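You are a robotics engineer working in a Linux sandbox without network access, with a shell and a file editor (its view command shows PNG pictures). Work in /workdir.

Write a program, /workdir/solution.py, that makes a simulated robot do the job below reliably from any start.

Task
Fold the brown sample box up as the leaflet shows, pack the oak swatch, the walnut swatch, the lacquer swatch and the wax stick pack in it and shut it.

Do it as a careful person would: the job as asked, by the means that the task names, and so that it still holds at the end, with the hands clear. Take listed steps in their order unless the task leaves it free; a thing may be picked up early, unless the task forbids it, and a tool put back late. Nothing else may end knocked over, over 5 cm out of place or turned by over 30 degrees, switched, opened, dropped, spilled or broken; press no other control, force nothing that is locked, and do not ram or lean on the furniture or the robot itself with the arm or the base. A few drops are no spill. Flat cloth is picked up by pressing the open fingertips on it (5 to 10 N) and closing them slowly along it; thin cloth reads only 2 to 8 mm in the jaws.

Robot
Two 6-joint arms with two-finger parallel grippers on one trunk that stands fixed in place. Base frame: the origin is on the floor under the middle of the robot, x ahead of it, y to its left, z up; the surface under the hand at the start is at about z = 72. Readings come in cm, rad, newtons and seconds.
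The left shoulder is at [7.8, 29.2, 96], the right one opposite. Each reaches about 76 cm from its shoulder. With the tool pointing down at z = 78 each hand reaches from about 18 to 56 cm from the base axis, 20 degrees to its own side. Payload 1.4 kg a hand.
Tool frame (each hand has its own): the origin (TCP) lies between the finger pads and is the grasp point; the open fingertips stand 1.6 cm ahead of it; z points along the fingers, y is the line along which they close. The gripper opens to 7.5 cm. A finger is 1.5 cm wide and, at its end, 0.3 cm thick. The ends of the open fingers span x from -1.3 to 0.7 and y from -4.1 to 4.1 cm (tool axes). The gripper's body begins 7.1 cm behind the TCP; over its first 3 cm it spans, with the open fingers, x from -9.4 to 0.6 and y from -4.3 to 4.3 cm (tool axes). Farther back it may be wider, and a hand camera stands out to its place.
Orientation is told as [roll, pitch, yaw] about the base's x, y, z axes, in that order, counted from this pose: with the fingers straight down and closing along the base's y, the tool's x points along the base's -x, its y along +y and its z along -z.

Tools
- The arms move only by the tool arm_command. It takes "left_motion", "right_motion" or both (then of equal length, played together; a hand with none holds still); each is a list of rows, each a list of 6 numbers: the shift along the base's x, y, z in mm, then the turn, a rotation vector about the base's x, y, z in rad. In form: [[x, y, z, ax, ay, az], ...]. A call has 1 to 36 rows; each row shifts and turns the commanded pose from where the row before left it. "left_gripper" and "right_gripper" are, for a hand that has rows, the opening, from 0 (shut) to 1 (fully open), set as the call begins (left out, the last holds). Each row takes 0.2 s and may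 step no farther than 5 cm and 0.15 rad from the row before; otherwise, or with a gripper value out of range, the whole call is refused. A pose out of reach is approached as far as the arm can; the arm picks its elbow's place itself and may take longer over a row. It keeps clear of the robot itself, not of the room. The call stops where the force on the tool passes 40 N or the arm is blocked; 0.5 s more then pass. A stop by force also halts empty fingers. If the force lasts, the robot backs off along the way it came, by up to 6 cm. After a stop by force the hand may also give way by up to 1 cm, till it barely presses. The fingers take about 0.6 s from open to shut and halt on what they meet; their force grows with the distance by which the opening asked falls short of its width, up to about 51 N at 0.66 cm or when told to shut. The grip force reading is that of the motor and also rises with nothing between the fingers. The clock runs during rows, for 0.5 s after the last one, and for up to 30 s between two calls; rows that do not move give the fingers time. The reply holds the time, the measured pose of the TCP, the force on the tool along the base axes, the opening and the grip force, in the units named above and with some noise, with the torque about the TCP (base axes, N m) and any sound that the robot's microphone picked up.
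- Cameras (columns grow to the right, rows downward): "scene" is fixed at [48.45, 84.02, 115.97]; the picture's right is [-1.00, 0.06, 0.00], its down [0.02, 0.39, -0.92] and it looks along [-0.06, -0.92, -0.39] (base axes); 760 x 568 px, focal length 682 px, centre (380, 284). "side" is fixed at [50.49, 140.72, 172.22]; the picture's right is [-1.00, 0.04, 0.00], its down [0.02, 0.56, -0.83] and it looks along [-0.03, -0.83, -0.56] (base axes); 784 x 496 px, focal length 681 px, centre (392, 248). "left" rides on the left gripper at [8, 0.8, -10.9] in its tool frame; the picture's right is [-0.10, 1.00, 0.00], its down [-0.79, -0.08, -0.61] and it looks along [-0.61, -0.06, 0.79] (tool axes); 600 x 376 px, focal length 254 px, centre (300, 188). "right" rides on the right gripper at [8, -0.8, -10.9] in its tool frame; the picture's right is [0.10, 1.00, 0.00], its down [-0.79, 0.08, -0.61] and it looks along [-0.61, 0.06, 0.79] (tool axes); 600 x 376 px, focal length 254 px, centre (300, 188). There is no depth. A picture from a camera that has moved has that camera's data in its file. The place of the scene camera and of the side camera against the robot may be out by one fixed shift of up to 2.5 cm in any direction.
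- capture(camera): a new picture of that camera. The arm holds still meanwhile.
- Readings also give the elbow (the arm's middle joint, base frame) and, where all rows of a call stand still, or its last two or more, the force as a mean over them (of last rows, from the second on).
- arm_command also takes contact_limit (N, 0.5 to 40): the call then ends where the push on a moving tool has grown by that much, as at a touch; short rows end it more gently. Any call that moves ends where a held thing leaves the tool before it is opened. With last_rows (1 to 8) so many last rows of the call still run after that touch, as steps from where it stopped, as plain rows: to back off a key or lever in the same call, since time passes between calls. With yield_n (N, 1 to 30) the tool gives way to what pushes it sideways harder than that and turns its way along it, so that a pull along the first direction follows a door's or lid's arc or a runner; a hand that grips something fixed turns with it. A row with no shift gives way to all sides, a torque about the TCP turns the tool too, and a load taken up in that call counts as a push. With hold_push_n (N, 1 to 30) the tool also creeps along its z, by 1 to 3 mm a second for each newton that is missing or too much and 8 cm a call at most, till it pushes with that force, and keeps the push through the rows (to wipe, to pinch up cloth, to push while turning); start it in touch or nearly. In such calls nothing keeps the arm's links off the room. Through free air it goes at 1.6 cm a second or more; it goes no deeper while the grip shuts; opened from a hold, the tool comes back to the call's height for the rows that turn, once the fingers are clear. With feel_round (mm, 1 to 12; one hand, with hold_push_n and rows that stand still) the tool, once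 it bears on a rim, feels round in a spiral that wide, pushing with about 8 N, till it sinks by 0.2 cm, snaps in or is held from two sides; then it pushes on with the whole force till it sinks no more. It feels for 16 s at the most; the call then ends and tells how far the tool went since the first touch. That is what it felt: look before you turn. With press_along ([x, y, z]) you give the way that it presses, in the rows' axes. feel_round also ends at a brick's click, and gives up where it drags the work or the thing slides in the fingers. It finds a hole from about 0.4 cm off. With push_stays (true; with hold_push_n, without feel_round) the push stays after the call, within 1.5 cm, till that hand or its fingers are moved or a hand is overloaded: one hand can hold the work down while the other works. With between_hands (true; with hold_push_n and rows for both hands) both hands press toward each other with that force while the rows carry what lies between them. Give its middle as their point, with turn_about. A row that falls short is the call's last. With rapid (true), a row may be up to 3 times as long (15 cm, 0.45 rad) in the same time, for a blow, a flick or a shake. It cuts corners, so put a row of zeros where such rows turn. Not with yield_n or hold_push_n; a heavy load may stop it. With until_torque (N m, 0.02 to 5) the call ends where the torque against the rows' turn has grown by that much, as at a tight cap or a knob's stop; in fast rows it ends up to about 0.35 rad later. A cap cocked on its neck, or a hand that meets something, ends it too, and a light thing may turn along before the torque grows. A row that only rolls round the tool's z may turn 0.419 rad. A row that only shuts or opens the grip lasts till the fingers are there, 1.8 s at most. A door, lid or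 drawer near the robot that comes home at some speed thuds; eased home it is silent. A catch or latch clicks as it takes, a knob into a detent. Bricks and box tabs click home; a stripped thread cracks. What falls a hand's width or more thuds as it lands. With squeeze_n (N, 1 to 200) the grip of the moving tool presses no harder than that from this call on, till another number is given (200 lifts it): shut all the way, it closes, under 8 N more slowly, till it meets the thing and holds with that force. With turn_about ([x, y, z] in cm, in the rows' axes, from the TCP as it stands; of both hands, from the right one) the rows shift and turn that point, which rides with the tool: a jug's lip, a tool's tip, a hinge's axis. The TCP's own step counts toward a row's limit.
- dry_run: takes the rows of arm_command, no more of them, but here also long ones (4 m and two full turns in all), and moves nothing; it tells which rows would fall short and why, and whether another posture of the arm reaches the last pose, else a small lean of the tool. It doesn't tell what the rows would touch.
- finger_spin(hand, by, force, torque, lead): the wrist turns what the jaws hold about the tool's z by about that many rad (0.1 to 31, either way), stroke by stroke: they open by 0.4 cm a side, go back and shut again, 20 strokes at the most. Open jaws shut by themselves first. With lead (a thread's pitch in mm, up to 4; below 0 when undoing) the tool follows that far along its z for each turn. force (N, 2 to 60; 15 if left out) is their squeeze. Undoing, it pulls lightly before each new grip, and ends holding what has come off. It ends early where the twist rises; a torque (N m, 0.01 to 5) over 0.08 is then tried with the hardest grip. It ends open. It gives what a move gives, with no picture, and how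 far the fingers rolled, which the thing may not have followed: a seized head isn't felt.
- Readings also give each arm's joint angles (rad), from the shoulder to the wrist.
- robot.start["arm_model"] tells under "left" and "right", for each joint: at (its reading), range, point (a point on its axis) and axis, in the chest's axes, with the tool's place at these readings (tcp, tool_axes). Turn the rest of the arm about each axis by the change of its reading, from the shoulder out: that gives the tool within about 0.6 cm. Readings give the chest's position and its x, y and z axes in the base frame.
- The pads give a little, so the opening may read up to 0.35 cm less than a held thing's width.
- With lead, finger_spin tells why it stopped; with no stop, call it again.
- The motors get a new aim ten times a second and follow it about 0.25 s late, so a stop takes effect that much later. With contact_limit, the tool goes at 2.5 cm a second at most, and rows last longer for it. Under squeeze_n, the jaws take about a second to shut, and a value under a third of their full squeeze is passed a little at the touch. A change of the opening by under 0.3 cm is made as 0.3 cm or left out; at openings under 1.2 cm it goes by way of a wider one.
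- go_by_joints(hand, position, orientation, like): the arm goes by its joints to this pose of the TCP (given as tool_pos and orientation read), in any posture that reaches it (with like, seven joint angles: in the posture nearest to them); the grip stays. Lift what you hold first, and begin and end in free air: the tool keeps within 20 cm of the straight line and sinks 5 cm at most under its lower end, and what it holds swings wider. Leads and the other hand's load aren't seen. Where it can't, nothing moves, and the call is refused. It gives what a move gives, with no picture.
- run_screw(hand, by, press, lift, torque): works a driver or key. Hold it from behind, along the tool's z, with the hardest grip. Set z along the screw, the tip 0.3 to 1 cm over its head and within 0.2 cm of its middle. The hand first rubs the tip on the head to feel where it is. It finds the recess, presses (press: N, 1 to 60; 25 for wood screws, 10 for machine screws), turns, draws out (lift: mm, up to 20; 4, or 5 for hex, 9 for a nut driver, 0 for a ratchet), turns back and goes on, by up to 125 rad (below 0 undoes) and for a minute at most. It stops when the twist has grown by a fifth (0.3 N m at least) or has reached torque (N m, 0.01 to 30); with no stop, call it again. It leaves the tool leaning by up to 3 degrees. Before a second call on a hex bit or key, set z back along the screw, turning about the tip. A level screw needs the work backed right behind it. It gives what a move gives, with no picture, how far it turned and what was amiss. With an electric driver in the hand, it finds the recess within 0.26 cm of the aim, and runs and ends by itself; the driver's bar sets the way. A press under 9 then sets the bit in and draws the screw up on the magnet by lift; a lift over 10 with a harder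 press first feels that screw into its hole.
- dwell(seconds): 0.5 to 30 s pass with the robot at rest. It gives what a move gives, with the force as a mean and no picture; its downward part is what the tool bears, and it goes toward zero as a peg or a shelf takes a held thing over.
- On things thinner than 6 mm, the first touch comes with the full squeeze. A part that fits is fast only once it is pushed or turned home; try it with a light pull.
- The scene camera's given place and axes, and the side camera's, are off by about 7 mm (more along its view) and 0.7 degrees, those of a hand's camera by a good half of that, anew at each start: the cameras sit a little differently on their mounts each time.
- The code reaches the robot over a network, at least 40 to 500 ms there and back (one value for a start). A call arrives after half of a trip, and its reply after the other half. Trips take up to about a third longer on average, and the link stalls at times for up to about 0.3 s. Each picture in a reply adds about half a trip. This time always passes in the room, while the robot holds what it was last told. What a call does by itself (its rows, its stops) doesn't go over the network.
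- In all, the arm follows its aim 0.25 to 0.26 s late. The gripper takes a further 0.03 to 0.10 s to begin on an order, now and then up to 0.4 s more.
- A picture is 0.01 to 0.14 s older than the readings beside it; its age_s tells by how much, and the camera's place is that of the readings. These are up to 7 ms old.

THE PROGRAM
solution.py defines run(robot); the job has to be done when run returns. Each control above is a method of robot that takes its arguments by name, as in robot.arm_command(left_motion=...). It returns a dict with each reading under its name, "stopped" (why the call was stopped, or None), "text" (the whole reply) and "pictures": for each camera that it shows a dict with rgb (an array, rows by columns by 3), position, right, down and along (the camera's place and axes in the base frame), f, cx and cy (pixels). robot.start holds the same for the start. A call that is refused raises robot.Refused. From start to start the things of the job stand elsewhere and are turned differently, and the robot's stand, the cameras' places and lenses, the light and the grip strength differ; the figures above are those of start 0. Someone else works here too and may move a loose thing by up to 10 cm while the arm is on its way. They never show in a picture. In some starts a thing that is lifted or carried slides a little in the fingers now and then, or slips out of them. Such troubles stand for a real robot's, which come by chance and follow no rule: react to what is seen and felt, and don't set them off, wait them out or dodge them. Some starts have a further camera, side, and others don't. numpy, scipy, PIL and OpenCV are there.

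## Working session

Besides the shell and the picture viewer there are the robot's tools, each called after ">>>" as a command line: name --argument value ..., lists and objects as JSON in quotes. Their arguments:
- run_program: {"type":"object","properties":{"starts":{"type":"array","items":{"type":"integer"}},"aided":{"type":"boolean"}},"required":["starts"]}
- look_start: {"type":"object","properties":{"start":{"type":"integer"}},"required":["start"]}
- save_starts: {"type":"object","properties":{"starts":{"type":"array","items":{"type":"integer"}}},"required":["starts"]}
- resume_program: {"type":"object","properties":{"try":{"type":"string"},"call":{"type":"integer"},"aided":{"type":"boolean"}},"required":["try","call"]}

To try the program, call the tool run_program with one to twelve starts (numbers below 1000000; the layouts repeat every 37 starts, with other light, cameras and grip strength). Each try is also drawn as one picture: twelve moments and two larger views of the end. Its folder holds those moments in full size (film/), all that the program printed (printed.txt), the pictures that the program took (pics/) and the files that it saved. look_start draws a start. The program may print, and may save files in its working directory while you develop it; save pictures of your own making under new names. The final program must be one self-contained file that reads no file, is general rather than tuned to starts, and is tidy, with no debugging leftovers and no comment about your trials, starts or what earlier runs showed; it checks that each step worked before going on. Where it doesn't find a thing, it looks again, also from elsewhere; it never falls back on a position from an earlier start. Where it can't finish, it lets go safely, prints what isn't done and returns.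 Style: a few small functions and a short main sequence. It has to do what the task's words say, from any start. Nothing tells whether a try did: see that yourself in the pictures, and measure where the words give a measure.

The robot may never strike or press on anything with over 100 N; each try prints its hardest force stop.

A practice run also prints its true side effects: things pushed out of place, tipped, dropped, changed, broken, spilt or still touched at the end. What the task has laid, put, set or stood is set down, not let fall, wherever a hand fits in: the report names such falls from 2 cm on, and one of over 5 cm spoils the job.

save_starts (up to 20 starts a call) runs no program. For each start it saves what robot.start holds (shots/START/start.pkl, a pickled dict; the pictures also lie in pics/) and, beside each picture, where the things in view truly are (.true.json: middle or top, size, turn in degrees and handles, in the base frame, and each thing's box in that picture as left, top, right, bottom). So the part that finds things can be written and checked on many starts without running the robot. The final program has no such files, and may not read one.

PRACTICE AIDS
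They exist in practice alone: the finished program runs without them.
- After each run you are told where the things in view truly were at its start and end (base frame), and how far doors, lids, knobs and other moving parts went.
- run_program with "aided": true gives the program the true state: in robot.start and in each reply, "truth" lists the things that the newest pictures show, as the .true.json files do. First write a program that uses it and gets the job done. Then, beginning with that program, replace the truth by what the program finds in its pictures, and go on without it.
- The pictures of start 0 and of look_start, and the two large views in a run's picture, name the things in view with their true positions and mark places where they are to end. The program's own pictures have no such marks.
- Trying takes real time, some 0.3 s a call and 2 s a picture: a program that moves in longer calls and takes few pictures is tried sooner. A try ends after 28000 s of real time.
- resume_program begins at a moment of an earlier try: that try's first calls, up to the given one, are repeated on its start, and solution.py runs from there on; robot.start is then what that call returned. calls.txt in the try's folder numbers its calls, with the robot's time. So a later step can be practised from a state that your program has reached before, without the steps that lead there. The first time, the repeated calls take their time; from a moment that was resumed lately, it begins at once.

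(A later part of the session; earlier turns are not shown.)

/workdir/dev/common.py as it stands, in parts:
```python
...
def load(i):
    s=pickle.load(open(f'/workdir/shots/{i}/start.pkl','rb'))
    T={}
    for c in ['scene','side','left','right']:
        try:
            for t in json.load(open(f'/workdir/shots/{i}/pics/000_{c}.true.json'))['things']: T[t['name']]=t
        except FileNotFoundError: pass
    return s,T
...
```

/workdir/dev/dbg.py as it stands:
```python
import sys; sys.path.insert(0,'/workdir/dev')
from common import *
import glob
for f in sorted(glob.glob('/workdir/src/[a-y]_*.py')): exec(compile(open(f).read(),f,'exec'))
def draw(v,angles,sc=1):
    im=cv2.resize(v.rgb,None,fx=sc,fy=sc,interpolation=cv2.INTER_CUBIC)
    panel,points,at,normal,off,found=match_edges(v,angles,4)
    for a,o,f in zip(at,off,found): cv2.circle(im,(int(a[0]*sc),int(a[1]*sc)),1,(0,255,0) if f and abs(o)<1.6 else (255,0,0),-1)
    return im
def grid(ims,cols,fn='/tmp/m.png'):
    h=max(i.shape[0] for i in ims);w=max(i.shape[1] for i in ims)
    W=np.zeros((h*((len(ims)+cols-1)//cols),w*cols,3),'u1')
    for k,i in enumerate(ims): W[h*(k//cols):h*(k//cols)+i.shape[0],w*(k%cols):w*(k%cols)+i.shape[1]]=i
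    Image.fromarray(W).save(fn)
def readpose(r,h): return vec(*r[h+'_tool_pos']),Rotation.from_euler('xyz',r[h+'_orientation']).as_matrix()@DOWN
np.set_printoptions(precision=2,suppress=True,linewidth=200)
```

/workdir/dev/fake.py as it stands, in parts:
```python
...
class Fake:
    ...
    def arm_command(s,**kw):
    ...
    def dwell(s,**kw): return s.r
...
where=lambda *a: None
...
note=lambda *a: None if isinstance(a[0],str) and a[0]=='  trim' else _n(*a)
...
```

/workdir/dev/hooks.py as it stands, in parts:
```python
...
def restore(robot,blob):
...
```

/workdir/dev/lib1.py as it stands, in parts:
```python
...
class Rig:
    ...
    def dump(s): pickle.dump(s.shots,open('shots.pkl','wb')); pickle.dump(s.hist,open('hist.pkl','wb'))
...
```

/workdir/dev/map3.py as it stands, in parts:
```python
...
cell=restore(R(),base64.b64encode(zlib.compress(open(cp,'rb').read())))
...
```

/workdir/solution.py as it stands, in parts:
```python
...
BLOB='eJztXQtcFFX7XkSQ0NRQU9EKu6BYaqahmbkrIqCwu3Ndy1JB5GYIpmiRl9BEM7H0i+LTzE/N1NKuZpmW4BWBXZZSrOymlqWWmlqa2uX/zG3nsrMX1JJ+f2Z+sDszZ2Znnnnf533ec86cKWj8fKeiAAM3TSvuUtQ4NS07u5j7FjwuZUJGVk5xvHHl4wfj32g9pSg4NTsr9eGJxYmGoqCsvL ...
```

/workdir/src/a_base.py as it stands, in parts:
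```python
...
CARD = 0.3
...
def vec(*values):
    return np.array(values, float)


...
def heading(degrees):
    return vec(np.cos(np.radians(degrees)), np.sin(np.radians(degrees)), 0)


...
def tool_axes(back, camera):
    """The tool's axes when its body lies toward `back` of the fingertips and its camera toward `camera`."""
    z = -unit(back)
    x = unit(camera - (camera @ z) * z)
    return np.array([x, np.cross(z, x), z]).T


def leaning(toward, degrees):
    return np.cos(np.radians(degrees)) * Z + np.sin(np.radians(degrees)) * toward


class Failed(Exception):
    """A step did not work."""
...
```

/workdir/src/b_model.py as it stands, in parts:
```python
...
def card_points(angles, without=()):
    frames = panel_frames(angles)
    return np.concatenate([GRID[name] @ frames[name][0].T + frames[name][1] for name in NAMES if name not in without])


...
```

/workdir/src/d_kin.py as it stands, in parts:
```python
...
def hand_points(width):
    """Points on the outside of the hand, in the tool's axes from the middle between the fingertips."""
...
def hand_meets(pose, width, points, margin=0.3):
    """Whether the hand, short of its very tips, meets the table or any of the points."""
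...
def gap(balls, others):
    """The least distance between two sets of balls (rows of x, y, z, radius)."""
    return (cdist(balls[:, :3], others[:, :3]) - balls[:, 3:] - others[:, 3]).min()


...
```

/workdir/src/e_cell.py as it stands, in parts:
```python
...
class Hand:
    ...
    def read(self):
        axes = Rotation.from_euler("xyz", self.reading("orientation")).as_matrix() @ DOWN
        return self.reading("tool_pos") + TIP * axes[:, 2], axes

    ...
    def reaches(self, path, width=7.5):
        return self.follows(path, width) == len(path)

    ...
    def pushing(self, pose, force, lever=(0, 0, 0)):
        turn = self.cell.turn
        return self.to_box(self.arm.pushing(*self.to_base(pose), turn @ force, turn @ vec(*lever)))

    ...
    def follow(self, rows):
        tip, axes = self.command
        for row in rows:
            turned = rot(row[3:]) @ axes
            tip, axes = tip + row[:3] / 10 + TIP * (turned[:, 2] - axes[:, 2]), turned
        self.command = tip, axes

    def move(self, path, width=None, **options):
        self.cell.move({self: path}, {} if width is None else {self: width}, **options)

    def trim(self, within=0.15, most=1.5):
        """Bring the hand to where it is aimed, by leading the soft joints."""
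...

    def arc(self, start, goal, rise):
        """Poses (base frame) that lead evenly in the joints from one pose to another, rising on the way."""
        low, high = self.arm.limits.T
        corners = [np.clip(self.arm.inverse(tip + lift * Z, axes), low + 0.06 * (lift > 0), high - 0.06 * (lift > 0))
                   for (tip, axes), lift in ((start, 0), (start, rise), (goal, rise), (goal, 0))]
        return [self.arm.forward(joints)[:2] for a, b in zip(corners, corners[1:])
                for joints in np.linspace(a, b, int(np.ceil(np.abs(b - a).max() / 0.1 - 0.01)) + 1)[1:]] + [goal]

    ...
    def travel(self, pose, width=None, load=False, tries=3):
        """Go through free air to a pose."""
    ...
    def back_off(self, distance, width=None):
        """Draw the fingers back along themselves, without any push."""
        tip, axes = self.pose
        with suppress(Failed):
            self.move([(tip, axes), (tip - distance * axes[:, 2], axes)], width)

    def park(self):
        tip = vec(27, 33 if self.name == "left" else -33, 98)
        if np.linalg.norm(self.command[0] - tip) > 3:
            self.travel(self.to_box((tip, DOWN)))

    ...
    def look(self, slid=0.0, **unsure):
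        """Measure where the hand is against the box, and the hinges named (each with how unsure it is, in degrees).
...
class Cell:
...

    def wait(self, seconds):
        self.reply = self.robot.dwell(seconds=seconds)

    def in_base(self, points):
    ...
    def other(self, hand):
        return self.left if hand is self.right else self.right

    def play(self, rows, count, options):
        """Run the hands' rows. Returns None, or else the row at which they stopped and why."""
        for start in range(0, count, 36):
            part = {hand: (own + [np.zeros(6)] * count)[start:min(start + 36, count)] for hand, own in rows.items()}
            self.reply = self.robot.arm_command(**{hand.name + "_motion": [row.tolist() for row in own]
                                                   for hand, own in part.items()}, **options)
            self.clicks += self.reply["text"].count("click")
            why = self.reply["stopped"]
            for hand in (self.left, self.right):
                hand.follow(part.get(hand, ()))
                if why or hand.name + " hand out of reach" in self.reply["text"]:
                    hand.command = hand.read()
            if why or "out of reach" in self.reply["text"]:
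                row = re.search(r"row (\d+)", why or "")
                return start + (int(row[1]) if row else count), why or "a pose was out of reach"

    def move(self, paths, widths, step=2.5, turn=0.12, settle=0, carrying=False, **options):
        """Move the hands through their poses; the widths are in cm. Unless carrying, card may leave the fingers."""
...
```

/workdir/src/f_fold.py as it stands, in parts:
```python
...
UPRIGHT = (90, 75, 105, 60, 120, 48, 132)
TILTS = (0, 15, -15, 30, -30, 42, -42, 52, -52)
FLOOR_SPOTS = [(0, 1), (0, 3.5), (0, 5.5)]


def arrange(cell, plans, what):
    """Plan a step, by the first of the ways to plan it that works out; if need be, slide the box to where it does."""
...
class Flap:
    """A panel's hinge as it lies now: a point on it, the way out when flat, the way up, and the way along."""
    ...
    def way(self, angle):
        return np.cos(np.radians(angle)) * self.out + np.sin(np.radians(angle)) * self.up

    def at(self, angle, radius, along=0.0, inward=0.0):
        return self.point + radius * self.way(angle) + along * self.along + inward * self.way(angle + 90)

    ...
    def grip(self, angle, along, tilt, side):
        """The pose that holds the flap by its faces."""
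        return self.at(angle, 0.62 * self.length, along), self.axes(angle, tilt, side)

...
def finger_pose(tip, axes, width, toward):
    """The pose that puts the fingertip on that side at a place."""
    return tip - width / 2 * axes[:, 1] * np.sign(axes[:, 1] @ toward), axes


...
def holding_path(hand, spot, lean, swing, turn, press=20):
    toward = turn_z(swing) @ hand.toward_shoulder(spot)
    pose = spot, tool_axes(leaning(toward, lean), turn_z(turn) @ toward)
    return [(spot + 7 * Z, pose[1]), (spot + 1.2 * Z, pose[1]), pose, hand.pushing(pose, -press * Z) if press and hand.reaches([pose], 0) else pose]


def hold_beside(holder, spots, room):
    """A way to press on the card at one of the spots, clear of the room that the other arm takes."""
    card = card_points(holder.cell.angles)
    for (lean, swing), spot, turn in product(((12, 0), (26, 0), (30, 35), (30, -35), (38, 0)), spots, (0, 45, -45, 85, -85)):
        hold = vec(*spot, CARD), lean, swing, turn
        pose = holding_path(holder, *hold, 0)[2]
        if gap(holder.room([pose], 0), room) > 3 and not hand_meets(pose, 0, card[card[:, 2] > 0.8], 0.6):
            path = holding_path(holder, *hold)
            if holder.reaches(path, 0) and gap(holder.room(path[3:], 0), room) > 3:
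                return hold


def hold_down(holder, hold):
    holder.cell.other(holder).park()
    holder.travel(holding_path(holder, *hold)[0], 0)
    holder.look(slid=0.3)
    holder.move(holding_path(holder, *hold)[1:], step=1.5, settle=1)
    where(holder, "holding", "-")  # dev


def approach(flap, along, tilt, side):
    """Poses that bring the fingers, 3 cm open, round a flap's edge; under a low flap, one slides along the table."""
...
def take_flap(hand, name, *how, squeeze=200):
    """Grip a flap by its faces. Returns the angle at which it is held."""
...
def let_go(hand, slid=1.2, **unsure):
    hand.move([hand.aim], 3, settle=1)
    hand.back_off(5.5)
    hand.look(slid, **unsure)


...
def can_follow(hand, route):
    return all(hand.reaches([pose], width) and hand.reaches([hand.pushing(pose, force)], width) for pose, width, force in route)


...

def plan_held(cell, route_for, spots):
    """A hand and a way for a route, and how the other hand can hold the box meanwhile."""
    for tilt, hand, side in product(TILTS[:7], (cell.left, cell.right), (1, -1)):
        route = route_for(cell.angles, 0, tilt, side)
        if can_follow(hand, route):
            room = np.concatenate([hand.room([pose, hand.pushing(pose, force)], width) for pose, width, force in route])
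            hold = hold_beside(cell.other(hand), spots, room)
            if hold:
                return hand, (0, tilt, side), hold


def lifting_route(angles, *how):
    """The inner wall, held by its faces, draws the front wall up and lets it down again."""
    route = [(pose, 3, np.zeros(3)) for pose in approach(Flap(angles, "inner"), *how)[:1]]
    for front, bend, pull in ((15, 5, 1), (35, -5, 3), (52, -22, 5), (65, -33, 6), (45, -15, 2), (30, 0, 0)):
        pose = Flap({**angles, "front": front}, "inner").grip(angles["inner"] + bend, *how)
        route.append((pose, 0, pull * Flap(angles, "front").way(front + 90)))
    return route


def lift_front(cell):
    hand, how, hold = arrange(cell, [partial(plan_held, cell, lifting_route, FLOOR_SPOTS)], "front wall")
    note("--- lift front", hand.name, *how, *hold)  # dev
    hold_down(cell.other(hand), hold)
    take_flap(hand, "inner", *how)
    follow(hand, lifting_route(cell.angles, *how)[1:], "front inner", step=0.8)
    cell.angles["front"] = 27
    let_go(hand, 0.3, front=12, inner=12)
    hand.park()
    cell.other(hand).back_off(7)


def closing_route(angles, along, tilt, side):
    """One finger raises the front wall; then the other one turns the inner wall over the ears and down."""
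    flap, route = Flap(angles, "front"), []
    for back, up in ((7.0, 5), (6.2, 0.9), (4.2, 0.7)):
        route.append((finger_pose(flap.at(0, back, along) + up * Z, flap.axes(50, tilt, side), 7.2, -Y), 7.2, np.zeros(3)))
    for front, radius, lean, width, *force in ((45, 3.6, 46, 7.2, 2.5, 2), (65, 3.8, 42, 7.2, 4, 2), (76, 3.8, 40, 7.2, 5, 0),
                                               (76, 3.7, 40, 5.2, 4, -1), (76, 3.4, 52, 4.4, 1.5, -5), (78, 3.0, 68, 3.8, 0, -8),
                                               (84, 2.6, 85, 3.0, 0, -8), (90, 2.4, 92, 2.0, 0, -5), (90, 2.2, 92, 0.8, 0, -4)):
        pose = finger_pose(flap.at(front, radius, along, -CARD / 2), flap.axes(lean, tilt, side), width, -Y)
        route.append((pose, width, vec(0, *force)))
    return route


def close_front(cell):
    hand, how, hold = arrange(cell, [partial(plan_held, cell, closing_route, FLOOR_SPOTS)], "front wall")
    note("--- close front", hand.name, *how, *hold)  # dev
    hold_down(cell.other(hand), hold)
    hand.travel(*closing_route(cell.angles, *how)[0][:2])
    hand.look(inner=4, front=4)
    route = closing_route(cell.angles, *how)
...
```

```bash
cd /workdir && python3 - <<'E'
s=open('src/f_fold.py').read()
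s=s[:s.index("def plan_held(")]+'''def lifting_route(angles, *how):
    """The inner wall, held by its faces, draws the front wall up and lets it down again."""
    route = [(pose, 3, np.zeros(3)) for pose in approach(Flap(angles, "inner"), *how)[:1]]
    for front, bend, pull in ((15, 5, 1), (35, -5, 3), (52, -22, 5), (65, -33, 6), (45, -15, 2), (30, 0, 0)):
        pose = Flap({**angles, "front": front}, "inner").grip(angles["inner"] + bend, *how)
        route.append((pose, 0, pull * Flap(angles, "front").way(front + 90)))
    return route


def hold_during(hand, route, along):
    """If the hand can follow the route: how the other one can hold the box meanwhile, in line with the push."""
    if can_follow(hand, route):
        room = np.concatenate([hand.room([pose, hand.pushing(pose, force)], width) for pose, width, force in route])
        return hold_beside(hand.cell.other(hand), [(along, y) for y in (1, 3.5, 5.5)], room)


def plan_lift(cell):
    for tilt, hand, side in product(TILTS[:7], (cell.left, cell.right), (1, -1)):
        hold = hold_during(hand, lifting_route(cell.angles, 0, tilt, side), 0)
        if hold:
            return hand, (0, tilt, side), hold


def lift_front(cell):
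    """Crease the front wall, so that a finger fits under it."""
    hand, how, hold = arrange(cell, [partial(plan_lift, cell)], "front wall")
    note("--- lift front", hand.name, *how, *hold)  # dev
    hold_down(cell.other(hand), hold)
    take_flap(hand, "inner", *how)
    follow(hand, lifting_route(cell.angles, *how)[1:], "front inner", step=0.8)
    cell.angles["front"] = 25
    let_go(hand, 0.3, front=12, inner=12)
    hand.park()
    cell.other(hand).back_off(7)


def closing_route(angles, along, tilt, side):
    """One finger raises the front wall; then the other one turns the inner wall over the ears and down."""
    flap, route = Flap(angles, "front"), []
    for back, up in ((7.0, 5), (6.2, 1.1), (4.2, 0.8)):
        route.append((finger_pose(flap.at(0, back, along) + up * Z, flap.axes(50, tilt, side), 7.2, -Y), 7.2, np.zeros(3)))
    for front, radius, lean, width, *force in ((45, 2.8, 46, 7.2, 3, 0), (68, 2.5, 43, 7.2, 5, -1), (90, 2.3, 43, 7.2, 8, -2),
                                               (90, 2.3, 45, 4.5, 7, -3), (90, 2.3, 58, 3.9, 4, -7), (90, 2.4, 72, 3.5, 2, -9),
                                               (90, 2.5, 84, 3.0, 0, -9), (90, 2.6, 90, 2.2, 0, -7)):
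        pose = finger_pose(flap.at(front, radius, along, -CARD / 2), flap.axes(lean, tilt, side), width, -Y)
        route.append((pose, width, vec(0, *force)))
    return route


def topping_route(along, lean, toward, turn):
    """The shut fingertips press on the top of the front wall."""
    spot, axes = vec(along, -7.15, 5.3), tool_axes(leaning(heading(toward), lean), heading(turn))
    return [((spot + lift * Z, axes), 0, vec(0, push / 9, -push)) for lift, push in ((6, 0), (1.3, 0), (0, 8), (0, 28))]


def plan_top(hand, room):
    for lean, along, toward, turn in product((0, 12, 24), (-4.5, -6), (180, 135, 90), (90, 65, 115)):
        route = topping_route(along, lean, toward, turn)
        if can_follow(hand, route) and gap(hand.room([route[0][0], route[3][0], hand.pushing(*route[3][::2])], 0), room) > 2.5:
            return along, lean, toward, turn


def plan_close(cell):
    for how in ((2, 35, 1), (3, 42, 1), (3, 28, 1)):
        route = closing_route(cell.angles, *how)
        (tip, axes), hold = route[-1][0], hold_during(cell.left, route, how[0])
        top = hold and plan_top(cell.right, cell.left.room([(tip, axes), cell.left.pushing((tip - 1.5 * Z, axes), -20 * Z)], 2.2))
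        if top:
            return how, hold, top


def stroke_down(hand, along, axes):
    """Squeeze the double wall lightly and stroke down it, which draws the inner wall down."""
    high, low = ((vec(along, -7.25, height), axes) for height in (3.0, 1.6))
    follow(hand, [(high, 2.3, np.zeros(3))], "front inner top", settle=1)
    hand.move([high], 0, squeeze_n=13, settle=6)
    where(hand, "soft", "front", "inner", "top")  # dev
    hand.move([hand.pushing(low, -19 * Z)], step=1, settle=2)
    where(hand, "down", "front", "inner", "top")  # dev


def close_front(cell):
    """Raise the front wall, fold the inner wall over the ears and press its tabs into the floor until they click."""
    how, hold, top = arrange(cell, [partial(plan_close, cell)], "front wall")
    note("--- close front", *how, *hold, *top)  # dev
    hand, helper, clicks = cell.left, cell.right, cell.clicks
    hold_down(helper, hold)
    hand.travel(*closing_route(cell.angles, *how)[0][:2])
    hand.look(inner=4, front=4)
    route = closing_route(cell.angles, *how)
    hand.move([route[1][0]])
    hand.trim(0.25)
    follow(hand, route[2:], "front inner top", step=0.9, turn=0.08)
    cell.angles.update(front=90, inner=175)
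    stroke_down(hand, how[0], route[-1][0][1])
    helper.back_off(8)
    helper.travel(*topping_route(*top)[0][:2])
    with suppress(Lost):
        helper.look(0.3, inner=6)
    helper.move([topping_route(*top)[1][0]], step=1.5)
    helper.trim()
    follow(helper, topping_route(*top)[2:], "front inner top", step=1, settle=1)
    for _ in range(4):
        if cell.clicks == clicks:
            stroke_down(hand, how[0], route[-1][0][1])
            cell.wait(4)
    follow(hand, [((hand.pose[0] + 0.5 * Z, route[-1][0][1]), 4, np.zeros(3))], "front inner top", settle=1)
    helper.back_off(6)
    helper.park()
    hand.back_off(7)
    if cell.clicks == clicks:
        cell.angles.update(front=55, inner=110)
        raise Failed("the tabs of the front wall did not click")
    cell.angles["inner"] = 180
    hand.look(1.0)
'''
s=s.replace('FLOOR_SPOTS = [(0, 1), (0, 3.5), (0, 5.5)]\n','')
open('src/f_fold.py','w').write(s)
s=open('src/e_cell.py').read()
s=s.replace('''        self.reply = self.robot.dwell(seconds=seconds)
''','''        self.hear(self.robot.dwell(seconds=seconds))
''').replace('''    def wait(self, seconds):''','''    def hear(self, reply):
        self.reply = reply
        self.clicks += reply["text"].count("click")

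    def wait(self, seconds):''').replace('''            self.reply = self.robot.arm_command(**{hand.name + "_motion": [row.tolist() for row in own]
                                                   for hand, own in part.items()}, **options)
            self.clicks += self.reply["text"].count("click")
''','''            self.hear(self.robot.arm_command(**{hand.name + "_motion": [row.tolist() for row in own]
                                                for hand, own in part.items()}, **options))
''')
open('src/e_cell.py','w').write(s)
E
cat dev/map3.py; cut -c1-200 dev/x13.py; cat dev/fake.py
```

```text
# map3.py cp.pkl 'expr' ['setup'] : feasibility of a plan over box poses (env XS YS YAWS)
import sys,os,time,base64,zlib
exec(open('/workdir/dev/dbg.py').read())
os.makedirs('/tmp/fake',exist_ok=True); cp=os.path.abspath(sys.argv[1]); os.chdir('/tmp/fake')
exec(open('/workdir/dev/hooks.py').read())
class R: n=0
cell=restore(R(),base64.b64encode(zlib.compress(open(cp,'rb').read())))
for h in (cell.left,cell.right): h.offset,h.twist=np.zeros(3),np.eye(3)
if len(sys.argv)>3: exec(sys.argv[3])
YS=eval(os.environ.get('YS','(-5,-9,-13,-17,-21)')); XS=eval(os.environ.get('XS','(34,37,40,43)'))
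print('x=%s y=%s'%(XS,YS),sys.argv[2][:70])
def show(f):
    if not f: return '.'
    if isinstance(f,str): return f
    return ''.join(v.name[0] if isinstance(v,Hand) else '%.0f'%v if i==0 and isinstance(v,float) else '' for i,v in enumerate(f))
for yaw in eval(os.environ.get('YAWS','(-140,-155,-170,-185,-200)')):
    out=[]
    for x in XS:
        s=''
        for y in YS:
            cell.origin,cell.turn=vec(x,y,72),turn_z(yaw)
            s+='%5s'%show(eval(sys.argv[2]))
        out.append(s)
    print(yaw,' |'.join(out),flush=True)
def job(robot):
    cell=restore(robot,BLOB); L,R=cell.left,cell.right
    cell.table.free,cell.table.clear=(np.array(t,float) for t in TABLE17); cell.table.fixed=np.clip(6*(1.5-cell.table.clear),0,28)
    cell.angles.update(tuck=25,wingL=94)
    recover(cell)
    persist(cell,fold_flap,'tuck',(0,3,-3,5,-5),62,unsure=['tuck'])
    persist(cell,fold_flap,'wingR',(1.5,4,-.5),95,unsure=['wingR'])
    persist(cell,raise_lid,unsure=['back','lid'])
    checkpoint(cell,'raised')
    for n in ('walnut swatch','oak swatch','wax stick pack'):
        with suppress(Failed): persist(cell,pack,n,tries=2); note('PACKED',truth_item(cell,n))
    checkpoint(cell,'packed')
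    with suppress(Lost): shut_lid(cell)
    checkpoint(cell,'shut')
    cell.wait(30); L.park(); R.park(); cell.robot.capture(camera='scene')
import base64,zlib
TABLE17=pickle.loads(zlib.decompress(base64.b64decode('eJztXQtcFVX+v2gYoZlhrIq2i1kolpnpkpVrSIgI9zFnzplb2WYoJVkpPbR/5GPBRCtz042N1VhWzQelbQ/CzMoVXwjcB6W4m2Wlm2Vu6qqpq271/87MnTuPO/eBmuBnmfOBe+/MmeHOl9/v+
# offline dry test: a robot that goes exactly where it is told; looks do nothing.  fake.py xN.py start [x y yaw]
import sys,os,time
exec(open('/workdir/dev/dbg.py').read())
os.makedirs('/tmp/fake',exist_ok=True); os.chdir('/tmp/fake')
exec(open('/workdir/dev/hooks.py').read()); exec(open('/workdir/'+sys.argv[1]).read()); BLOB=None
if os.environ.get('CP'):
    import base64,zlib; BLOB=base64.b64encode(zlib.compress(open('/workdir/'+os.environ['CP'],'rb').read()))
S,T=load(int(sys.argv[2])); S['truth']=list(T.values())
if len(sys.argv)>3:
    b=T['brown sample box']; b['centre'][:2]=map(float,sys.argv[3:5]); b['yaw']=float(sys.argv[5])
class Fake:
    Refused=Exception
    def __init__(s): s.start=S; s.r={k:v for k,v in (pickle.load(open('/workdir/'+os.environ['CP'],'rb'))['reply'] if os.environ.get('CP') else S).items() if k not in('pictures','truth')}; s.r['text']=''; s.r['stopped']=None; s.cell=None
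    def arm_command(s,**kw):
        r=dict(s.r)
        for h in HANDS:
            if h+'_motion' in kw:
                p,A=readpose(r,h)
                for row in kw[h+'_motion']:
                    assert np.linalg.norm(row[:3])<=50 and np.linalg.norm(row[3:])<=.15,row
                    p=p+np.array(row[:3])/10; A=rot(row[3:])@A
                r[h+'_tool_pos']=p; r[h+'_orientation']=Rotation.from_matrix(A@DOWN).as_euler('xyz')
                K=Kinematics(S,h)
                if K.spare(p+TIP*A[:,2],A,2)<-.1: note('UNREACH',h,p)
                if h+'_gripper' in kw: r[h+'_gripper_width']=max(7.5*kw[h+'_gripper'],s.held if kw.get('squeeze_n')==11 else 4.5 if kw.get('squeeze_n',200)==21 else 0.2)
        s.r=r; return r
    def dwell(s,**kw): return s.r
    def capture(s,**kw): return s.r
Hand.look=lambda self,slid=0,**u: None
Hand.view=lambda self: None
def overview(cell,rounds): return []
def locate_box(cell,views,*a):
    if not os.environ.get('CP') and not cell.items: truebox(cell)
    return []
def locate_items(cell,views):
    if not cell.items and not cell.packed:
        for n in ITEMS: cell.items[n]=vec(*TRUTH[n]['centre'][:2],72),TRUTH[n]['yaw']
def measure(self,*a):
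    st=int(sys.argv[2]); self.free,self.clear=pickle.load(open('/workdir/dev/tables.pkl','rb'))[st]; self.fixed=np.clip(6*(1.5-self.clear),0,28)
Table.measure=measure
def sight_item(hand,name,reach): return hand.cell.item(name)
def held_width(name,grip,f=held_width):
    Fake.held=f(name,grip); return Fake.held
where=lambda *a: None
_n=note
note=lambda *a: None if isinstance(a[0],str) and a[0]=='  trim' else _n(*a)
t=time.time(); run(Fake()); print(open('log.txt').read()); print('%.1fs'%(time.time()-t))
```

```bash
cd /workdir && ls runs/045_start17/*.pkl; time YS='(-9,-13,-17)' XS='(34,37,40)' YAWS='(-170,-180,-190,-200,-213)' python3 dev/map3.py runs/045_start17/cp_lifted.pkl '(lambda f: f and "%d%d"%(f[0][1],f[2][1]))(plan_close(cell))'
```

```text
runs/045_start17/cp_lifted.pkl
runs/045_start17/hist.pkl
runs/045_start17/looks.pkl
x=(34, 37, 40) y=(-9, -13, -17) (lambda f: f and "%d%d"%(f[0][1],f[2][1]))(plan_close(cell))
-170     .    .    . |    .    .    . |    .    .    .
-180     .    .    . |    .    .    . |    .    .    .
-190     .    .    . |    . 3512    . |    .    .    .
-200     .    .    . | 3512 3512    . | 4212 3524 3512
-213  3512    .    . | 3512    . 3512 | 3524 3524 3512
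real	0m12.477s
user	0m9.941s
sys	0m2.525s
```

```bash
cd /workdir && python3 - <<'E'
import pickle
st=pickle.load(open('runs/045_start17/cp_lifted.pkl','rb')); st['table']=pickle.load(open('runs/061_start17/cps.pkl','rb'))['table']
pickle.dump(st,open('cp.pkl','wb')); print(st['cell'],st['n'])
E
cat > dev/x17.py <<'E'
def job(robot):
    cell=restore(robot,BLOB); L,R=cell.left,cell.right
    close_front(cell)
E
dev/go x17.py 17 cp.pkl
```

```text
{'margin': 0.04, 'robot': None, 'reply': None, 'origin': array([ 38.64662557, -12.43995025,  72.        ]), 'turn': array([[-0.97750163, -0.21092785,  0.        ],
       [ 0.21092785, -0.97750163,  0.        ],
       [ 0.        ,  0.        ,  1.        ]]), 'angles': {'front': 22.8, 'top': 1.9, 'inner': 80.2, 'back': 0.0, 'lid': 0.0, 'tuck': 0.0, 'sideR': 87.3, 'fearR': 87.5, 'bearR': 86.9, 'wingR': 0.4, 'sideL': 90.7, 'fearL': 85.5, 'bearL': 79.5, 'wingL': 0.3}, 'extra': {}} 417
--- close front 2 35 1 [2.0,3.5,0.3] 30 35 -45 -6 24 135 90
UNREACH left [27.33,1.81,75.01]
Traceback (most recent call last):
  File "<string>", line 74, in run
  File "<string>", line 3, in job
  File "/workdir/src/f_fold.py", line 472, in close_front
    raise Failed("the tabs of the front wall did not click")
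Failed: the tabs of the front wall did not click

END front=23 top=2 fearR=88 sideR=87 inner=80 fearL=82 sideL=89

0.8s
```

```bash
cd /workdir && python3 - <<'E'
s=open('src/f_fold.py').read()
s=s.replace('''        (tip, axes), hold = route[-1][0], hold_during(cell.left, route, how[0])
        top = hold and plan_top(cell.right, cell.left.room([(tip, axes), cell.left.pushing((tip - 1.5 * Z, axes), -20 * Z)], 2.2))
''','''        stroke = stroking_route(how[0], route[-1][0][1])
        hold = hold_during(cell.left, route + stroke, how[0])
        top = hold and plan_top(cell.right, cell.left.room([stroke[0][0], cell.left.pushing(*stroke[1][::2])], 2.3))
''')
s=s.replace('''def topping_route(''','''def stroking_route(along, axes):
    return [((vec(along, -7.25, height), axes), width, -push * Z) for height, width, push in ((3.0, 2.3, 0), (1.7, 1.2, 17))]


def topping_route(''')
s=s.replace('''    high, low = ((vec(along, -7.25, height), axes) for height in (3.0, 1.6))
    follow(hand, [(high, 2.3, np.zeros(3))], "front inner top", settle=1)
    hand.move([high], 0, squeeze_n=13, settle=6)
    where(hand, "soft", "front", "inner", "top")  # dev
    hand.move([hand.pushing(low, -19 * Z)], step=1, settle=2)
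''','''    high, (low, _, force) = stroking_route(along, axes)
    follow(hand, [high], "front inner top", settle=1)
    hand.move([high[0]], 0, squeeze_n=13, settle=6)
    where(hand, "soft", "front", "inner", "top")  # dev
    hand.move([hand.pushing(low, force)], step=1, settle=2)
''')
s=s.replace("for how in ((2, 35, 1), (3, 42, 1), (3, 28, 1)):","for how in ((2, 35, 1), (2, 26, 1), (3, 42, 1), (1, 18, 1)):")
open('src/f_fold.py','w').write(s)
E
time YS='(-9,-13,-17)' XS='(37,40,42)' YAWS='(-190,-200,-213,-225)' python3 dev/map3.py runs/045_start17/cp_lifted.pkl '(lambda f: f and "%d%d"%(f[0][1],f[2][1]))(plan_close(cell))'; dev/go x17.py 17 cp.pkl
```

```text
x=(37, 40, 42) y=(-9, -13, -17) (lambda f: f and "%d%d"%(f[0][1],f[2][1]))(plan_close(cell))
-190     .    .    . |    .    .    . |    .    .    .
-200     . 3512    . | 4212 3524 3512 | 4212    .    .
-213  3512    . 3512 | 3524 3524 3512 | 4212 4212 3524
-225  3512 3512    . | 3524 3512 3512 | 3524 3524 3512
--- close front 2 35 1 [2.0,3.5,0.3] 30 35 -45 -6 24 135 90
UNREACH left [27.64,1.51,75.34]
Traceback (most recent call last):
  File "<string>", line 74, in run
  File "<string>", line 3, in job
  File "/workdir/src/f_fold.py", line 477, in close_front
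    raise Failed("the tabs of the front wall did not click")
Failed: the tabs of the front wall did not click

END front=23 top=2 fearR=88 sideR=87 inner=80 fearL=82 sideL=89

0.9s
real	0m23.226s
user	0m18.893s
sys	0m4.108s
```

>>> resume_program --try "045_start17" --call 417 --aided true

```text
start 17: the program ran to its end; ended at 1015 s after 49 calls; force stops 0; side effects: samples roll is still touched; samples inner is still touched; picture: runs/068_start17/film.png
truly, at the start (base frame, cm): brown sample box middle [38.3, -12.4, 72.1], turned -134.0 degrees; oak swatch middle [55.4, 20.8, 72.9], turned 96.0 degrees; brown sample box inside top [38.4, -12.6, 72.3], turned -134.0 degrees; walnut swatch middle [44.4, 15.7, 72.9], turned 167.0 degrees; lacquer swatch middle [75.2, 20.5, 72.9], turned 99.0 degrees; wax stick pack middle [66.4, 8.3, 72.9], turned 107.0 degrees; brown sample box front wall middle [31.1, -5.4, 72.1], turned to -0.0 degrees (shut 90.0, open 0.0); brown sample box wall top middle [29.2, -3.6, 72.1], turned to -0.0 degrees (shut 90.0, open 0.0); brown sample box right front ear middle [23.3, -13.2, 72.1], turned to -0.0 degrees (shut 90.0, open 0.0); brown sample box right side middle [30.6, -20.3, 72.1], turned to 0.0 degrees (shut 90.0, open 0.0); brown sample box inner wall middle [27.3, -1.7, 72.1], turned to 0.0 degrees (shut 90.0, open 0.0); brown sample box left front ear middle [38.6, 2.6, 72.1], turned to -0.0 degrees (shut 90.0, open 0.0); brown sample box left side middle [46.0, -4.5, 72.1], turned to 0.0 degrees (shut 90.0, open 0.0); brown sample box back wall middle [45.5, -19.4, 72.1], turned to -0.0 degrees (shut 90.0, open 0.0); brown sample box right back ear middle [37.8, -27.3, 72.1], turned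 to 0.0 degrees (shut 90.0, open 0.0); brown sample box left back ear middle [53.1, -11.5, 72.1], turned to 0.0 degrees (shut 90.0, open 0.0)
truly, at the end (base frame, cm): brown sample box middle [34.4, -13.7, 76.2], turned 166.0 degrees; oak swatch middle [55.4, 20.8, 72.9], turned 96.0 degrees; brown sample box inside top [34.4, -13.9, 76.4], turned 166.0 degrees; walnut swatch middle [44.4, 15.7, 72.9], turned 167.0 degrees; lacquer swatch middle [75.2, 20.5, 72.9], turned 99.0 degrees; wax stick pack middle [66.4, 8.3, 72.9], turned 107.0 degrees; brown sample box right front ear middle [30.5, -5.7, 80.3], turned to 85.6 degrees (shut 90.0, open 0.0); brown sample box front wall middle [36.6, -5.3, 80.0], turned to 45.3 degrees (shut 90.0, open 0.0); brown sample box inner wall middle [36.4, -6.0, 82.6], turned to 115.2 degrees (shut 90.0, open 0.0); brown sample box wall top middle [37.0, -3.9, 82.3], turned to 6.0 degrees (shut 90.0, open 0.0); brown sample box left front ear middle [41.7, -8.6, 80.2], turned to 86.4 degrees (shut 90.0, open 0.0); brown sample box right side middle [25.9, -12.1, 78.6], turned to 88.8 degrees (shut 90.0, open 0.0); brown sample box left side middle [42.7, -16.4, 78.5], turned to 89.5 degrees (shut 90.0, open 0.0); brown sample box right back ear middle [26.6, -19.8, 76.9], turned to 86.9 degrees (shut 90.0, open 0.0); brown sample box back wall middle [32.0, -23.2, 74.2], turned to 4.0 degrees (shut 90.0, open 0.0); brown sample box left back ear middle [38.3, -23.1, 76.8], turned to 79.2 degrees (shut 90.0, open 0.0)
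truly, parts that move: brown sample box front wall turns from 90 (shut) to 0 (open) degrees: -0 at the start, -0.1 to 62.9 on the way, 45.3 at the end; brown sample box wall top turns from 90 (shut) to 0 (open) degrees: -0 at the start, -0.8 to 9.9 on the way, 6 at the end; brown sample box right front ear turns from 90 (shut) to 0 (open) degrees: -0 at the start, -21.2 to 149.4 on the way, 85.6 at the end; brown sample box right side turns from 90 (shut) to 0 (open) degrees: 0 at the start, 0 to 145.4 on the way, 88.8 at the end; brown sample box inner wall turns from 90 (shut) to 0 (open) degrees: 0 at the start, -0.3 to 131.2 on the way, 115.2 at the end; brown sample box left front ear turns from 90 (shut) to 0 (open) degrees: -0 at the start, -34.9 to 132.1 on the way, 86.4 at the end; brown sample box left side turns from 90 (shut) to 0 (open) degrees: 0 at the start, 0 to 149.8 on the way, 89.5 at the end; brown sample box back wall turns from 90 (shut) to 0 (open) degrees: -0 at the start, -1.8 to 4.9 on the way, 4 at the end
```

```bash
cd /workdir && dev/log
```

```text
--- close front 2 35 1 [2.0,3.5,0.3] 30 35 -45 -6 24 135 90
look 419 r 0.83 off [0.1,0.8,0.1] [2.9,2.1,-0.7] boxerr [0.1,1.2] -1.9
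  holding 420 r tip [2.0,3.4,0.1] w 0.0 g 41 F [1,1,23]  boxerr [0.1,1.2] -1.9
look 422 l 0.75 off [-0.2,0.5,1.0] [-0.8,-2.8,1.6] boxerr [0.1,1.0] -1.9 inner 80/80 front 22/23
  route 425 l tip [2.0,-8.7,3.5] w 7.17 g 0 F [0,0,2] front=23 inner=80 top=2 boxerr [0.1,1.0] -1.9
  route 426 l tip [2.1,-7.3,4.4] w 7.18 g 1 F [2,-5,4] front=37 inner=80 top=2 boxerr [0.1,1.0] -1.9
  route 427 l tip [2.3,-6.3,4.4] w 7.2 g 1 F [-1,-4,1] front=45 inner=79 boxerr [0.1,1.1] -1.9
  route 428 l tip [2.5,-5.6,3.9] w 7.21 g 2 F [-2,-5,-2] front=46 inner=79 boxerr [0.1,1.1] -1.9
  route 429 l tip [2.6,-6.5,2.7] w 4.58 g 6 F [0,-6,2] front=44 inner=85 boxerr [0.2,1.2] -1.9
  route 430 l tip [2.7,-7.0,1.9] w 4.51 g 49 F [5,-7,9] front=45 inner=96 top=3 boxerr [0.2,1.2] -1.9
  route 431 l tip [2.9,-7.4,1.5] w 4.5 g 49 F [1,-4,6] front=52 inner=104 top=3 boxerr [0.1,1.1] -1.9
  route 432 l tip [2.9,-8.2,1.1] w 4.49 g 49 F [1,-2,4] front=54 inner=114 top=4 boxerr [0.1,1.1] -1.9
  route 433 l tip [2.9,-8.1,1.3] w 4.49 g 49 F [0,-3,1] front=59 inner=114 top=4 boxerr [0.1,1.1] -1.9
  route 434 l tip [2.7,-8.1,1.4] w 4.49 g 48 F [0,0,0] front=59 inner=113 top=4 boxerr [0.1,1.1] -1.9
  soft 435 l tip [2.7,-8.0,1.5] w 4.51 g 12 F [-2,1,-1] front=59 inner=113 top=4 boxerr [0.1,1.1] -1.9
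  down 436 l tip [3.0,-8.3,1.2] w 4.51 g 12 F [5,-4,19] front=59 inner=114 top=5 boxerr [0.1,1.1] -1.9
look 439 r 0.48 off [0.1,0.7,0.1] [2.9,2.1,-0.7] boxerr [0.1,1.1] -1.9 inner 175/114
  route 445 r tip [-5.8,-6.8,5.5] w 0.0 g 41 F [-3,-2,10] front=58 inner=114 top=5 boxerr [0.1,1.1] -1.9
  route 446 r tip [-5.6,-6.5,4.9] w 0.0 g 41 F [0,-2,27] front=58 inner=116 top=5 boxerr [0.1,1.1] -1.9
  route 447 l tip [2.7,-8.1,1.4] w 4.54 g 13 F [-3,2,0] front=58 inner=116 top=6 boxerr [0.1,1.1] -1.9
  soft 448 l tip [2.7,-8.1,1.4] w 4.56 g 14 F [-3,1,0] front=58 inner=117 top=6 boxerr [0.2,1.2] -1.9
  down 449 l tip [3.0,-8.3,1.1] w 4.58 g 15 F [2,-2,19] front=58 inner=119 top=6 boxerr [0.2,1.2] -1.9
  route 451 l tip [2.7,-8.0,1.4] w 4.58 g 15 F [-1,-2,1] front=58 inner=121 top=6 boxerr [0.2,1.2] -1.9
  soft 452 l tip [2.7,-8.0,1.4] w 4.58 g 15 F [-1,0,0] front=58 inner=121 top=6 boxerr [0.2,1.3] -1.9
  down 453 l tip [3.0,-8.3,1.2] w 4.58 g 15 F [2,-3,18] front=58 inner=121 top=6 boxerr [0.2,1.3] -1.9
  route 455 l tip [2.7,-8.1,1.5] w 4.58 g 15 F [-1,2,0] front=58 inner=121 top=6 boxerr [0.2,1.3] -1.9
  soft 456 l tip [2.7,-8.1,1.4] w 4.58 g 15 F [-1,0,0] front=58 inner=121 top=6 boxerr [0.2,1.3] -1.9
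  down 457 l tip [3.0,-8.2,1.2] w 4.58 g 15 F [1,-4,19] front=58 inner=121 top=6 boxerr [0.2,1.3] -1.9
  route 459 l tip [2.7,-8.0,1.5] w 4.58 g 15 F [-1,-2,1] front=58 inner=121 top=6 boxerr [0.2,1.3] -1.9
  soft 460 l tip [2.7,-8.0,1.5] w 4.58 g 15 F [-1,-1,0] front=58 inner=121 top=6 boxerr [0.2,1.3] -1.9
  down 461 l tip [3.0,-8.2,1.2] w 4.58 g 15 F [3,-3,19] front=58 inner=121 top=6 boxerr [0.2,1.3] -1.9
  route 463 l tip [2.6,-8.0,1.4] w 4.59 g 16 F [-4,2,1] front=58 inner=121 top=6 boxerr [0.2,1.3] -1.9
Traceback (most recent call last):
  File "solution.py", line 1939, in run
    try: job(robot)
  File "solution.py", line 1949, in job
    close_front(cell)
  File "solution.py", line 1549, in close_front
    raise Failed("the tabs of the front wall did not click")
<run_path>.Failed: the tabs of the front wall did not click

END back=4 sideR=89 sideL=90 fearR=86 fearL=86 front=45 inner=121 top=6
```

```bash
cd /workdir && python3 - <<'E'
s=open('src/f_fold.py').read()
old=s[s.index("def closing_route("):s.index("def stroking_route(")]
new='''def closing_route(angles, along, tilt, side):
    """One finger's pad raises the front wall; then the other finger turns the inner wall over the ears and down."""
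    flap, route = Flap(angles, "front"), []

    def add(tip, lean, width, force):
        route.append((finger_pose(tip, flap.axes(lean, tilt, side), width, -Y), width, force))

    for back, up, push in ((7.0, 5, 0), (6.4, 1.6, 0), (6.2, -0.2, 4), (6.0, 0.9, 0), (4.0, 0.8, 0)):
        add(flap.at(0, back, along) + up * Z, 50, 7.2, -push * Z)
    for front, lean, depth, push in ((40, 56, 1.5, 2), (55, 66, 1.6, 3), (70, 75, 1.8, 3.5), (82, 80, 2.0, 4.5)):
        add(flap.at(front, flap.length, along, -CARD / 2) - depth * flap.way(lean), lean, 7.2, push * flap.way(front + 90))
    for lean, width, *force in ((62, 7.2, 7, 0), (44, 7.2, 8, 0), (45, 4.5, 7, -2), (58, 3.9, 4, -7), (72, 3.5, 2, -9),
                                (84, 3.0, 0, -9), (90, 2.2, 0, -7)):
        add(flap.at(90, 2.6, along, -CARD / 2), lean, width, vec(0, *force))
    return route


'''
s=s.replace(old,new)
old=s[s.index("    route = closing_route(cell.angles, *how)\n    hand.move([route[1][0]])"):s.index("    cell.angles.update(front=90, inner=175)")]
new='''    route = closing_route(cell.angles, *how)
    follow(hand, route[1:3], "front", step=1.2, settle=1)
    hand.feel_table()
    hand.move([route[3][0]])
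    hand.trim(0.25)
    follow(hand, route[4:], "front inner top", step=0.9, turn=0.08)
    cell.wait(1)
    if hand.width > 2.7:
        cell.angles.update(front=45, inner=100)
        raise Failed("the inner wall does not go over the ears")
'''
s=s.replace(old,new)
open('src/f_fold.py','w').write(s)
s=open('src/e_cell.py').read()
s=s.replace('''    def arc(self''','''    def feel_table(self):
        """Correct the hand's height while a fingertip rests on the table."""
        tip, axes = self.pose
        note("  felt", (hand_points(round(self.width, 1)) @ axes[2]).min() + tip[2], self.force)  # dev
        self.offset = self.offset - np.clip((hand_points(round(self.width, 1)) @ axes[2]).min() + tip[2], -1, 1) * Z

    def arc(self''')
open('src/e_cell.py','w').write(s)
E
time YS='(-9,-13,-17)' XS='(37,40)' YAWS='(-190,-200,-213,-225)' python3 dev/map3.py runs/045_start17/cp_lifted.pkl '(lambda f: f and "%d%d"%(f[0][1],f[2][1]))(plan_close(cell))'; dev/go x17.py 17 cp.pkl
```

```text
x=(37, 40) y=(-9, -13, -17) (lambda f: f and "%d%d"%(f[0][1],f[2][1]))(plan_close(cell))
-190     .    .    . |    .    .    .
-200     .    .    . |    .    .    .
-213     .    .    . | 3524 3524 3512
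-225     .    .    . | 4212    . 3512
Traceback (most recent call last):
  File "<string>", line 74, in run
  File "<string>", line 3, in job
  File "/workdir/src/f_fold.py", line 452, in close_front
    how, hold, top = arrange(cell, [partial(plan_close, cell)], "front wall")
                     ~~~~~~~^^^^^^^^^^^^^^^^^^^^^^^^^^^^^^^^^^^^^^^^^^^^^^^^^
  File "/workdir/src/f_fold.py", line 29, in arrange
    raise Failed(f"the hands cannot reach the {what}")
Failed: the hands cannot reach the front wall

END front=23 top=2 fearR=88 sideR=87 inner=80 fearL=82 sideL=89

132.4s
real	0m24.725s
user	0m17.986s
sys	0m6.678s
```

```bash
cd /workdir && python3 - <<'E'
s=open('src/f_fold.py').read()
old=s[s.index("    for front, lean, depth, push in ((40, 56"):s.index("def stroking_route(")]
new='''    for front, lean, depth, push in ((40, 55, 1.4, 2), (57, 62, 1.7, 3), (70, 56, 1.8, 5), (82, 50, 1.9, 7), (90, 44, 2.0, 8)):
        add(flap.at(front, flap.length, along, -CARD / 2) - depth * flap.way(max(lean, front)), lean, 7.2, push * flap.way(front + 90))
    for lean, width, *force in ((45, 4.5, 7, -2), (58, 3.9, 4, -7), (72, 3.5, 2, -9), (84, 3.0, 0, -9), (90, 2.2, 0, -7)):
        add(flap.at(90, 2.6, along, -CARD / 2), lean, width, vec(0, *force))
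    return route


'''
s=s.replace(old,new)
open('src/f_fold.py','w').write(s)
E
time YS='(-9,-13,-17)' XS='(37,40)' YAWS='(-190,-200,-213)' python3 dev/map3.py runs/045_start17/cp_lifted.pkl '(lambda f: f and "%d%d"%(f[0][1],f[2][1]))(plan_close(cell))'; timeout 60 dev/go x17.py 17 cp.pkl
```

```text
x=(37, 40) y=(-9, -13, -17) (lambda f: f and "%d%d"%(f[0][1],f[2][1]))(plan_close(cell))
-190     .    .    . |    .    .    .
-200     .    .    . |    .    .    .
-213  3512    .    . | 3524 3524 3512
--- arrange front wall (40, -13) -220
--- steer sideR right 11 3 0 1
--- close front 2 35 1 [2.0,3.5,0.3] 30 35 -85 -6 24 135 90
  felt -2.86 [0.5,0.03,0.5]
Traceback (most recent call last):
  File "<string>", line 74, in run
  File "<string>", line 3, in job
  File "/workdir/src/f_fold.py", line 486, in close_front
    raise Failed("the tabs of the front wall did not click")
Failed: the tabs of the front wall did not click

END front=23 top=2 fearR=88 sideR=87 inner=80 fearL=82 sideL=89

20.7s
real	0m17.064s
user	0m13.322s
sys	0m3.866s
```

```bash
cd /workdir && YS='(-9,-13,-17)' XS='(37,40,42)' YAWS='(-180,-190,-200,-213)' python3 dev/map3.py runs/045_start17/cp_lifted.pkl 'diag(cell)' '
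def diag(cell):
    how=(2,35,1); route=closing_route(cell.angles,*how); route+=stroking_route(2,route[-1][0][1])
    bad=[k for k,r in enumerate(route) if not can_follow(cell.left,[r])]
    if bad: return "x%d"%bad[0]
    return "ok" if hold_during(cell.left,route,2) else "h"
'
```

```text
x=(37, 40, 42) y=(-9, -13, -17) diag(cell)
-180    x2   x2   x2 |    h    h    h |    h    h    h
-190   x12  x16    h |    h    h    h |    h    h    h
-200   x16    h    h |   ok    h    h |    h    h    h
-213    ok    h    h |   ok   ok   ok |   ok   ok   ok
```

```bash
cd /workdir && python3 - <<'E'
s=open('src/f_fold.py').read()
old=s[s.index("def hold_beside("):s.index("def hold_down(")]
new='''def hold_beside(holder, spots, room):
    """A way to press on the card at one of the spots, clear of the room that the other arm takes."""
    card, best = card_points(holder.cell.angles), (1.8, None)
    room = room[np.unique(np.round(room / 1.2), axis=0, return_index=True)[1]]
    for (lean, swing), spot, turn in product(HOLDING_LEANS, spots, (0, 45, -45, 85, -85)):
        hold = vec(*spot, CARD), lean, swing, turn
        pose = holding_path(holder, *hold, 0)[2]
        if gap(holder.room([pose], 0), room) > best[0] and not hand_meets(pose, 0, card[card[:, 2] > 0.8], 0.6):
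            path = holding_path(holder, *hold)
            clear = holder.reaches(path, 0) and gap(holder.room(path[2:], 0), room)
            if clear > 3:
                return hold
            best = (clear, hold) if clear > best[0] else best
    return best[1]


'''
s=s.replace(old,new).replace('TILTS = (0,','HOLDING_LEANS = ((12, 0), (26, 0), (30, 35), (30, -35), (38, 0), (24, 65), (36, 45))\nTILTS = (0,')
s=s.replace("[(along, y) for y in (1, 3.5, 5.5)]","[(along, 1), (along, 3.5), (along - 2, 4), (along, 5)]")
open('src/f_fold.py','w').write(s)
E
time YS='(-9,-13,-17)' XS='(37,40)' YAWS='(-180,-190,-200,-213)' python3 dev/map3.py runs/045_start17/cp_lifted.pkl '(lambda f: f and "%d%d"%(f[0][1],f[2][1]))(plan_close(cell))'; timeout 60 dev/go x17.py 17 cp.pkl
```

```text
x=(37, 40) y=(-9, -13, -17) (lambda f: f and "%d%d"%(f[0][1],f[2][1]))(plan_close(cell))
-180     .    .    . |    . 4212  420
-190     .    . 3512 | 4212 4212 3524
-200     . 3512 3512 | 4212 3524 3512
-213  3512 3512 3512 | 3524 3524 3512
--- close front 2 35 1 [0.0,4.0,0.3] 30 35 -45 -6 24 135 90
  felt -2.87 [0.45,-0.21,0.5]
UNREACH left [27.59,1.57,74.39]
Traceback (most recent call last):
  File "<string>", line 74, in run
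  File "<string>", line 3, in job
  File "/workdir/src/f_fold.py", line 491, in close_front
    raise Failed("the tabs of the front wall did not click")
Failed: the tabs of the front wall did not click

END front=23 top=2 fearR=88 sideR=87 inner=80 fearL=82 sideL=89

0.7s
real	0m10.591s
user	0m10.648s
sys	0m0.123s
```

>>> resume_program --try "045_start17" --call 417 --aided true

```text
start 17: the program ran to its end; ended at 999 s after 47 calls; force stops 0; side effects: none; picture: runs/069_start17/film.png
truly, at the start (base frame, cm): brown sample box middle [38.3, -12.4, 72.1], turned -134.0 degrees; oak swatch middle [55.4, 20.8, 72.9], turned 96.0 degrees; brown sample box inside top [38.4, -12.6, 72.3], turned -134.0 degrees; walnut swatch middle [44.4, 15.7, 72.9], turned 167.0 degrees; lacquer swatch middle [75.2, 20.5, 72.9], turned 99.0 degrees; wax stick pack middle [66.4, 8.3, 72.9], turned 107.0 degrees; brown sample box front wall middle [31.1, -5.4, 72.1], turned to -0.0 degrees (shut 90.0, open 0.0); brown sample box wall top middle [29.2, -3.6, 72.1], turned to -0.0 degrees (shut 90.0, open 0.0); brown sample box right front ear middle [23.3, -13.2, 72.1], turned to -0.0 degrees (shut 90.0, open 0.0); brown sample box right side middle [30.6, -20.3, 72.1], turned to 0.0 degrees (shut 90.0, open 0.0); brown sample box inner wall middle [27.3, -1.7, 72.1], turned to 0.0 degrees (shut 90.0, open 0.0); brown sample box left front ear middle [38.6, 2.6, 72.1], turned to -0.0 degrees (shut 90.0, open 0.0); brown sample box left side middle [46.0, -4.5, 72.1], turned to 0.0 degrees (shut 90.0, open 0.0); brown sample box back wall middle [45.5, -19.4, 72.1], turned to -0.0 degrees (shut 90.0, open 0.0); brown sample box right back ear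 middle [37.8, -27.3, 72.1], turned to 0.0 degrees (shut 90.0, open 0.0); brown sample box left back ear middle [53.1, -11.5, 72.1], turned to 0.0 degrees (shut 90.0, open 0.0)
truly, at the end (base frame, cm): brown sample box middle [38.5, -13.8, 72.2], turned 164.0 degrees; oak swatch middle [55.4, 20.8, 72.9], turned 96.0 degrees; brown sample box inside top [38.4, -14.0, 72.3], turned 164.0 degrees; walnut swatch middle [44.4, 15.7, 72.9], turned 167.0 degrees; lacquer swatch middle [75.2, 20.5, 72.9], turned 99.0 degrees; wax stick pack middle [66.4, 8.3, 72.9], turned 107.0 degrees; brown sample box right front ear middle [34.9, -5.2, 74.5], turned to 89.6 degrees (shut 90.0, open 0.0); brown sample box wall top middle [40.5, -6.8, 76.8], turned to 91.4 degrees (shut 90.0, open 0.0); brown sample box front wall middle [40.5, -6.4, 74.5], turned to 89.4 degrees (shut 90.0, open 0.0); brown sample box inner wall middle [40.3, -7.1, 74.5], turned to 87.7 degrees (shut 90.0, open 0.0); brown sample box right side middle [30.1, -11.5, 74.5], turned to 89.6 degrees (shut 90.0, open 0.0); brown sample box left front ear middle [46.0, -8.3, 74.5], turned to 89.6 degrees (shut 90.0, open 0.0); brown sample box right back ear middle [30.7, -19.4, 74.5], turned to 86.9 degrees (shut 90.0, open 0.0); brown sample box left side middle [46.8, -16.2, 74.5], turned to 89.6 degrees (shut 90.0, open 0.0); brown sample box back wall middle [35.8, -23.5, 72.1], turned to -0.0 degrees (shut 90.0, open 0.0); brown sample box left back ear middle [42.2, -23.0, 74.5], turned to 79.2 degrees (shut 90.0, open 0.0)
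truly, parts that move: brown sample box front wall turns from 90 (shut) to 0 (open) degrees: -0 at the start, -0 to 90.6 on the way, 89.4 at the end; brown sample box wall top turns from 90 (shut) to 0 (open) degrees: -0 at the start, -0 to 92.8 on the way, 91.4 at the end; brown sample box right front ear turns from 90 (shut) to 0 (open) degrees: -0 at the start, -0 to 90.1 on the way, 89.6 at the end; brown sample box right side turns from 90 (shut) to 0 (open) degrees: 0 at the start, 0 to 89.6 on the way, 89.6 at the end; brown sample box inner wall turns from 90 (shut) to 0 (open) degrees: 0 at the start, 0 to 134.7 on the way, 87.7 at the end; brown sample box left front ear turns from 90 (shut) to 0 (open) degrees: -0 at the start, -0 to 90.1 on the way, 89.6 at the end; brown sample box left side turns from 90 (shut) to 0 (open) degrees: 0 at the start, 0 to 89.6 on the way, 89.6 at the end; brown sample box back wall turns from 90 (shut) to 0 (open) degrees: -0 at the start, -0.1 to -0 on the way, -0 at the end
```

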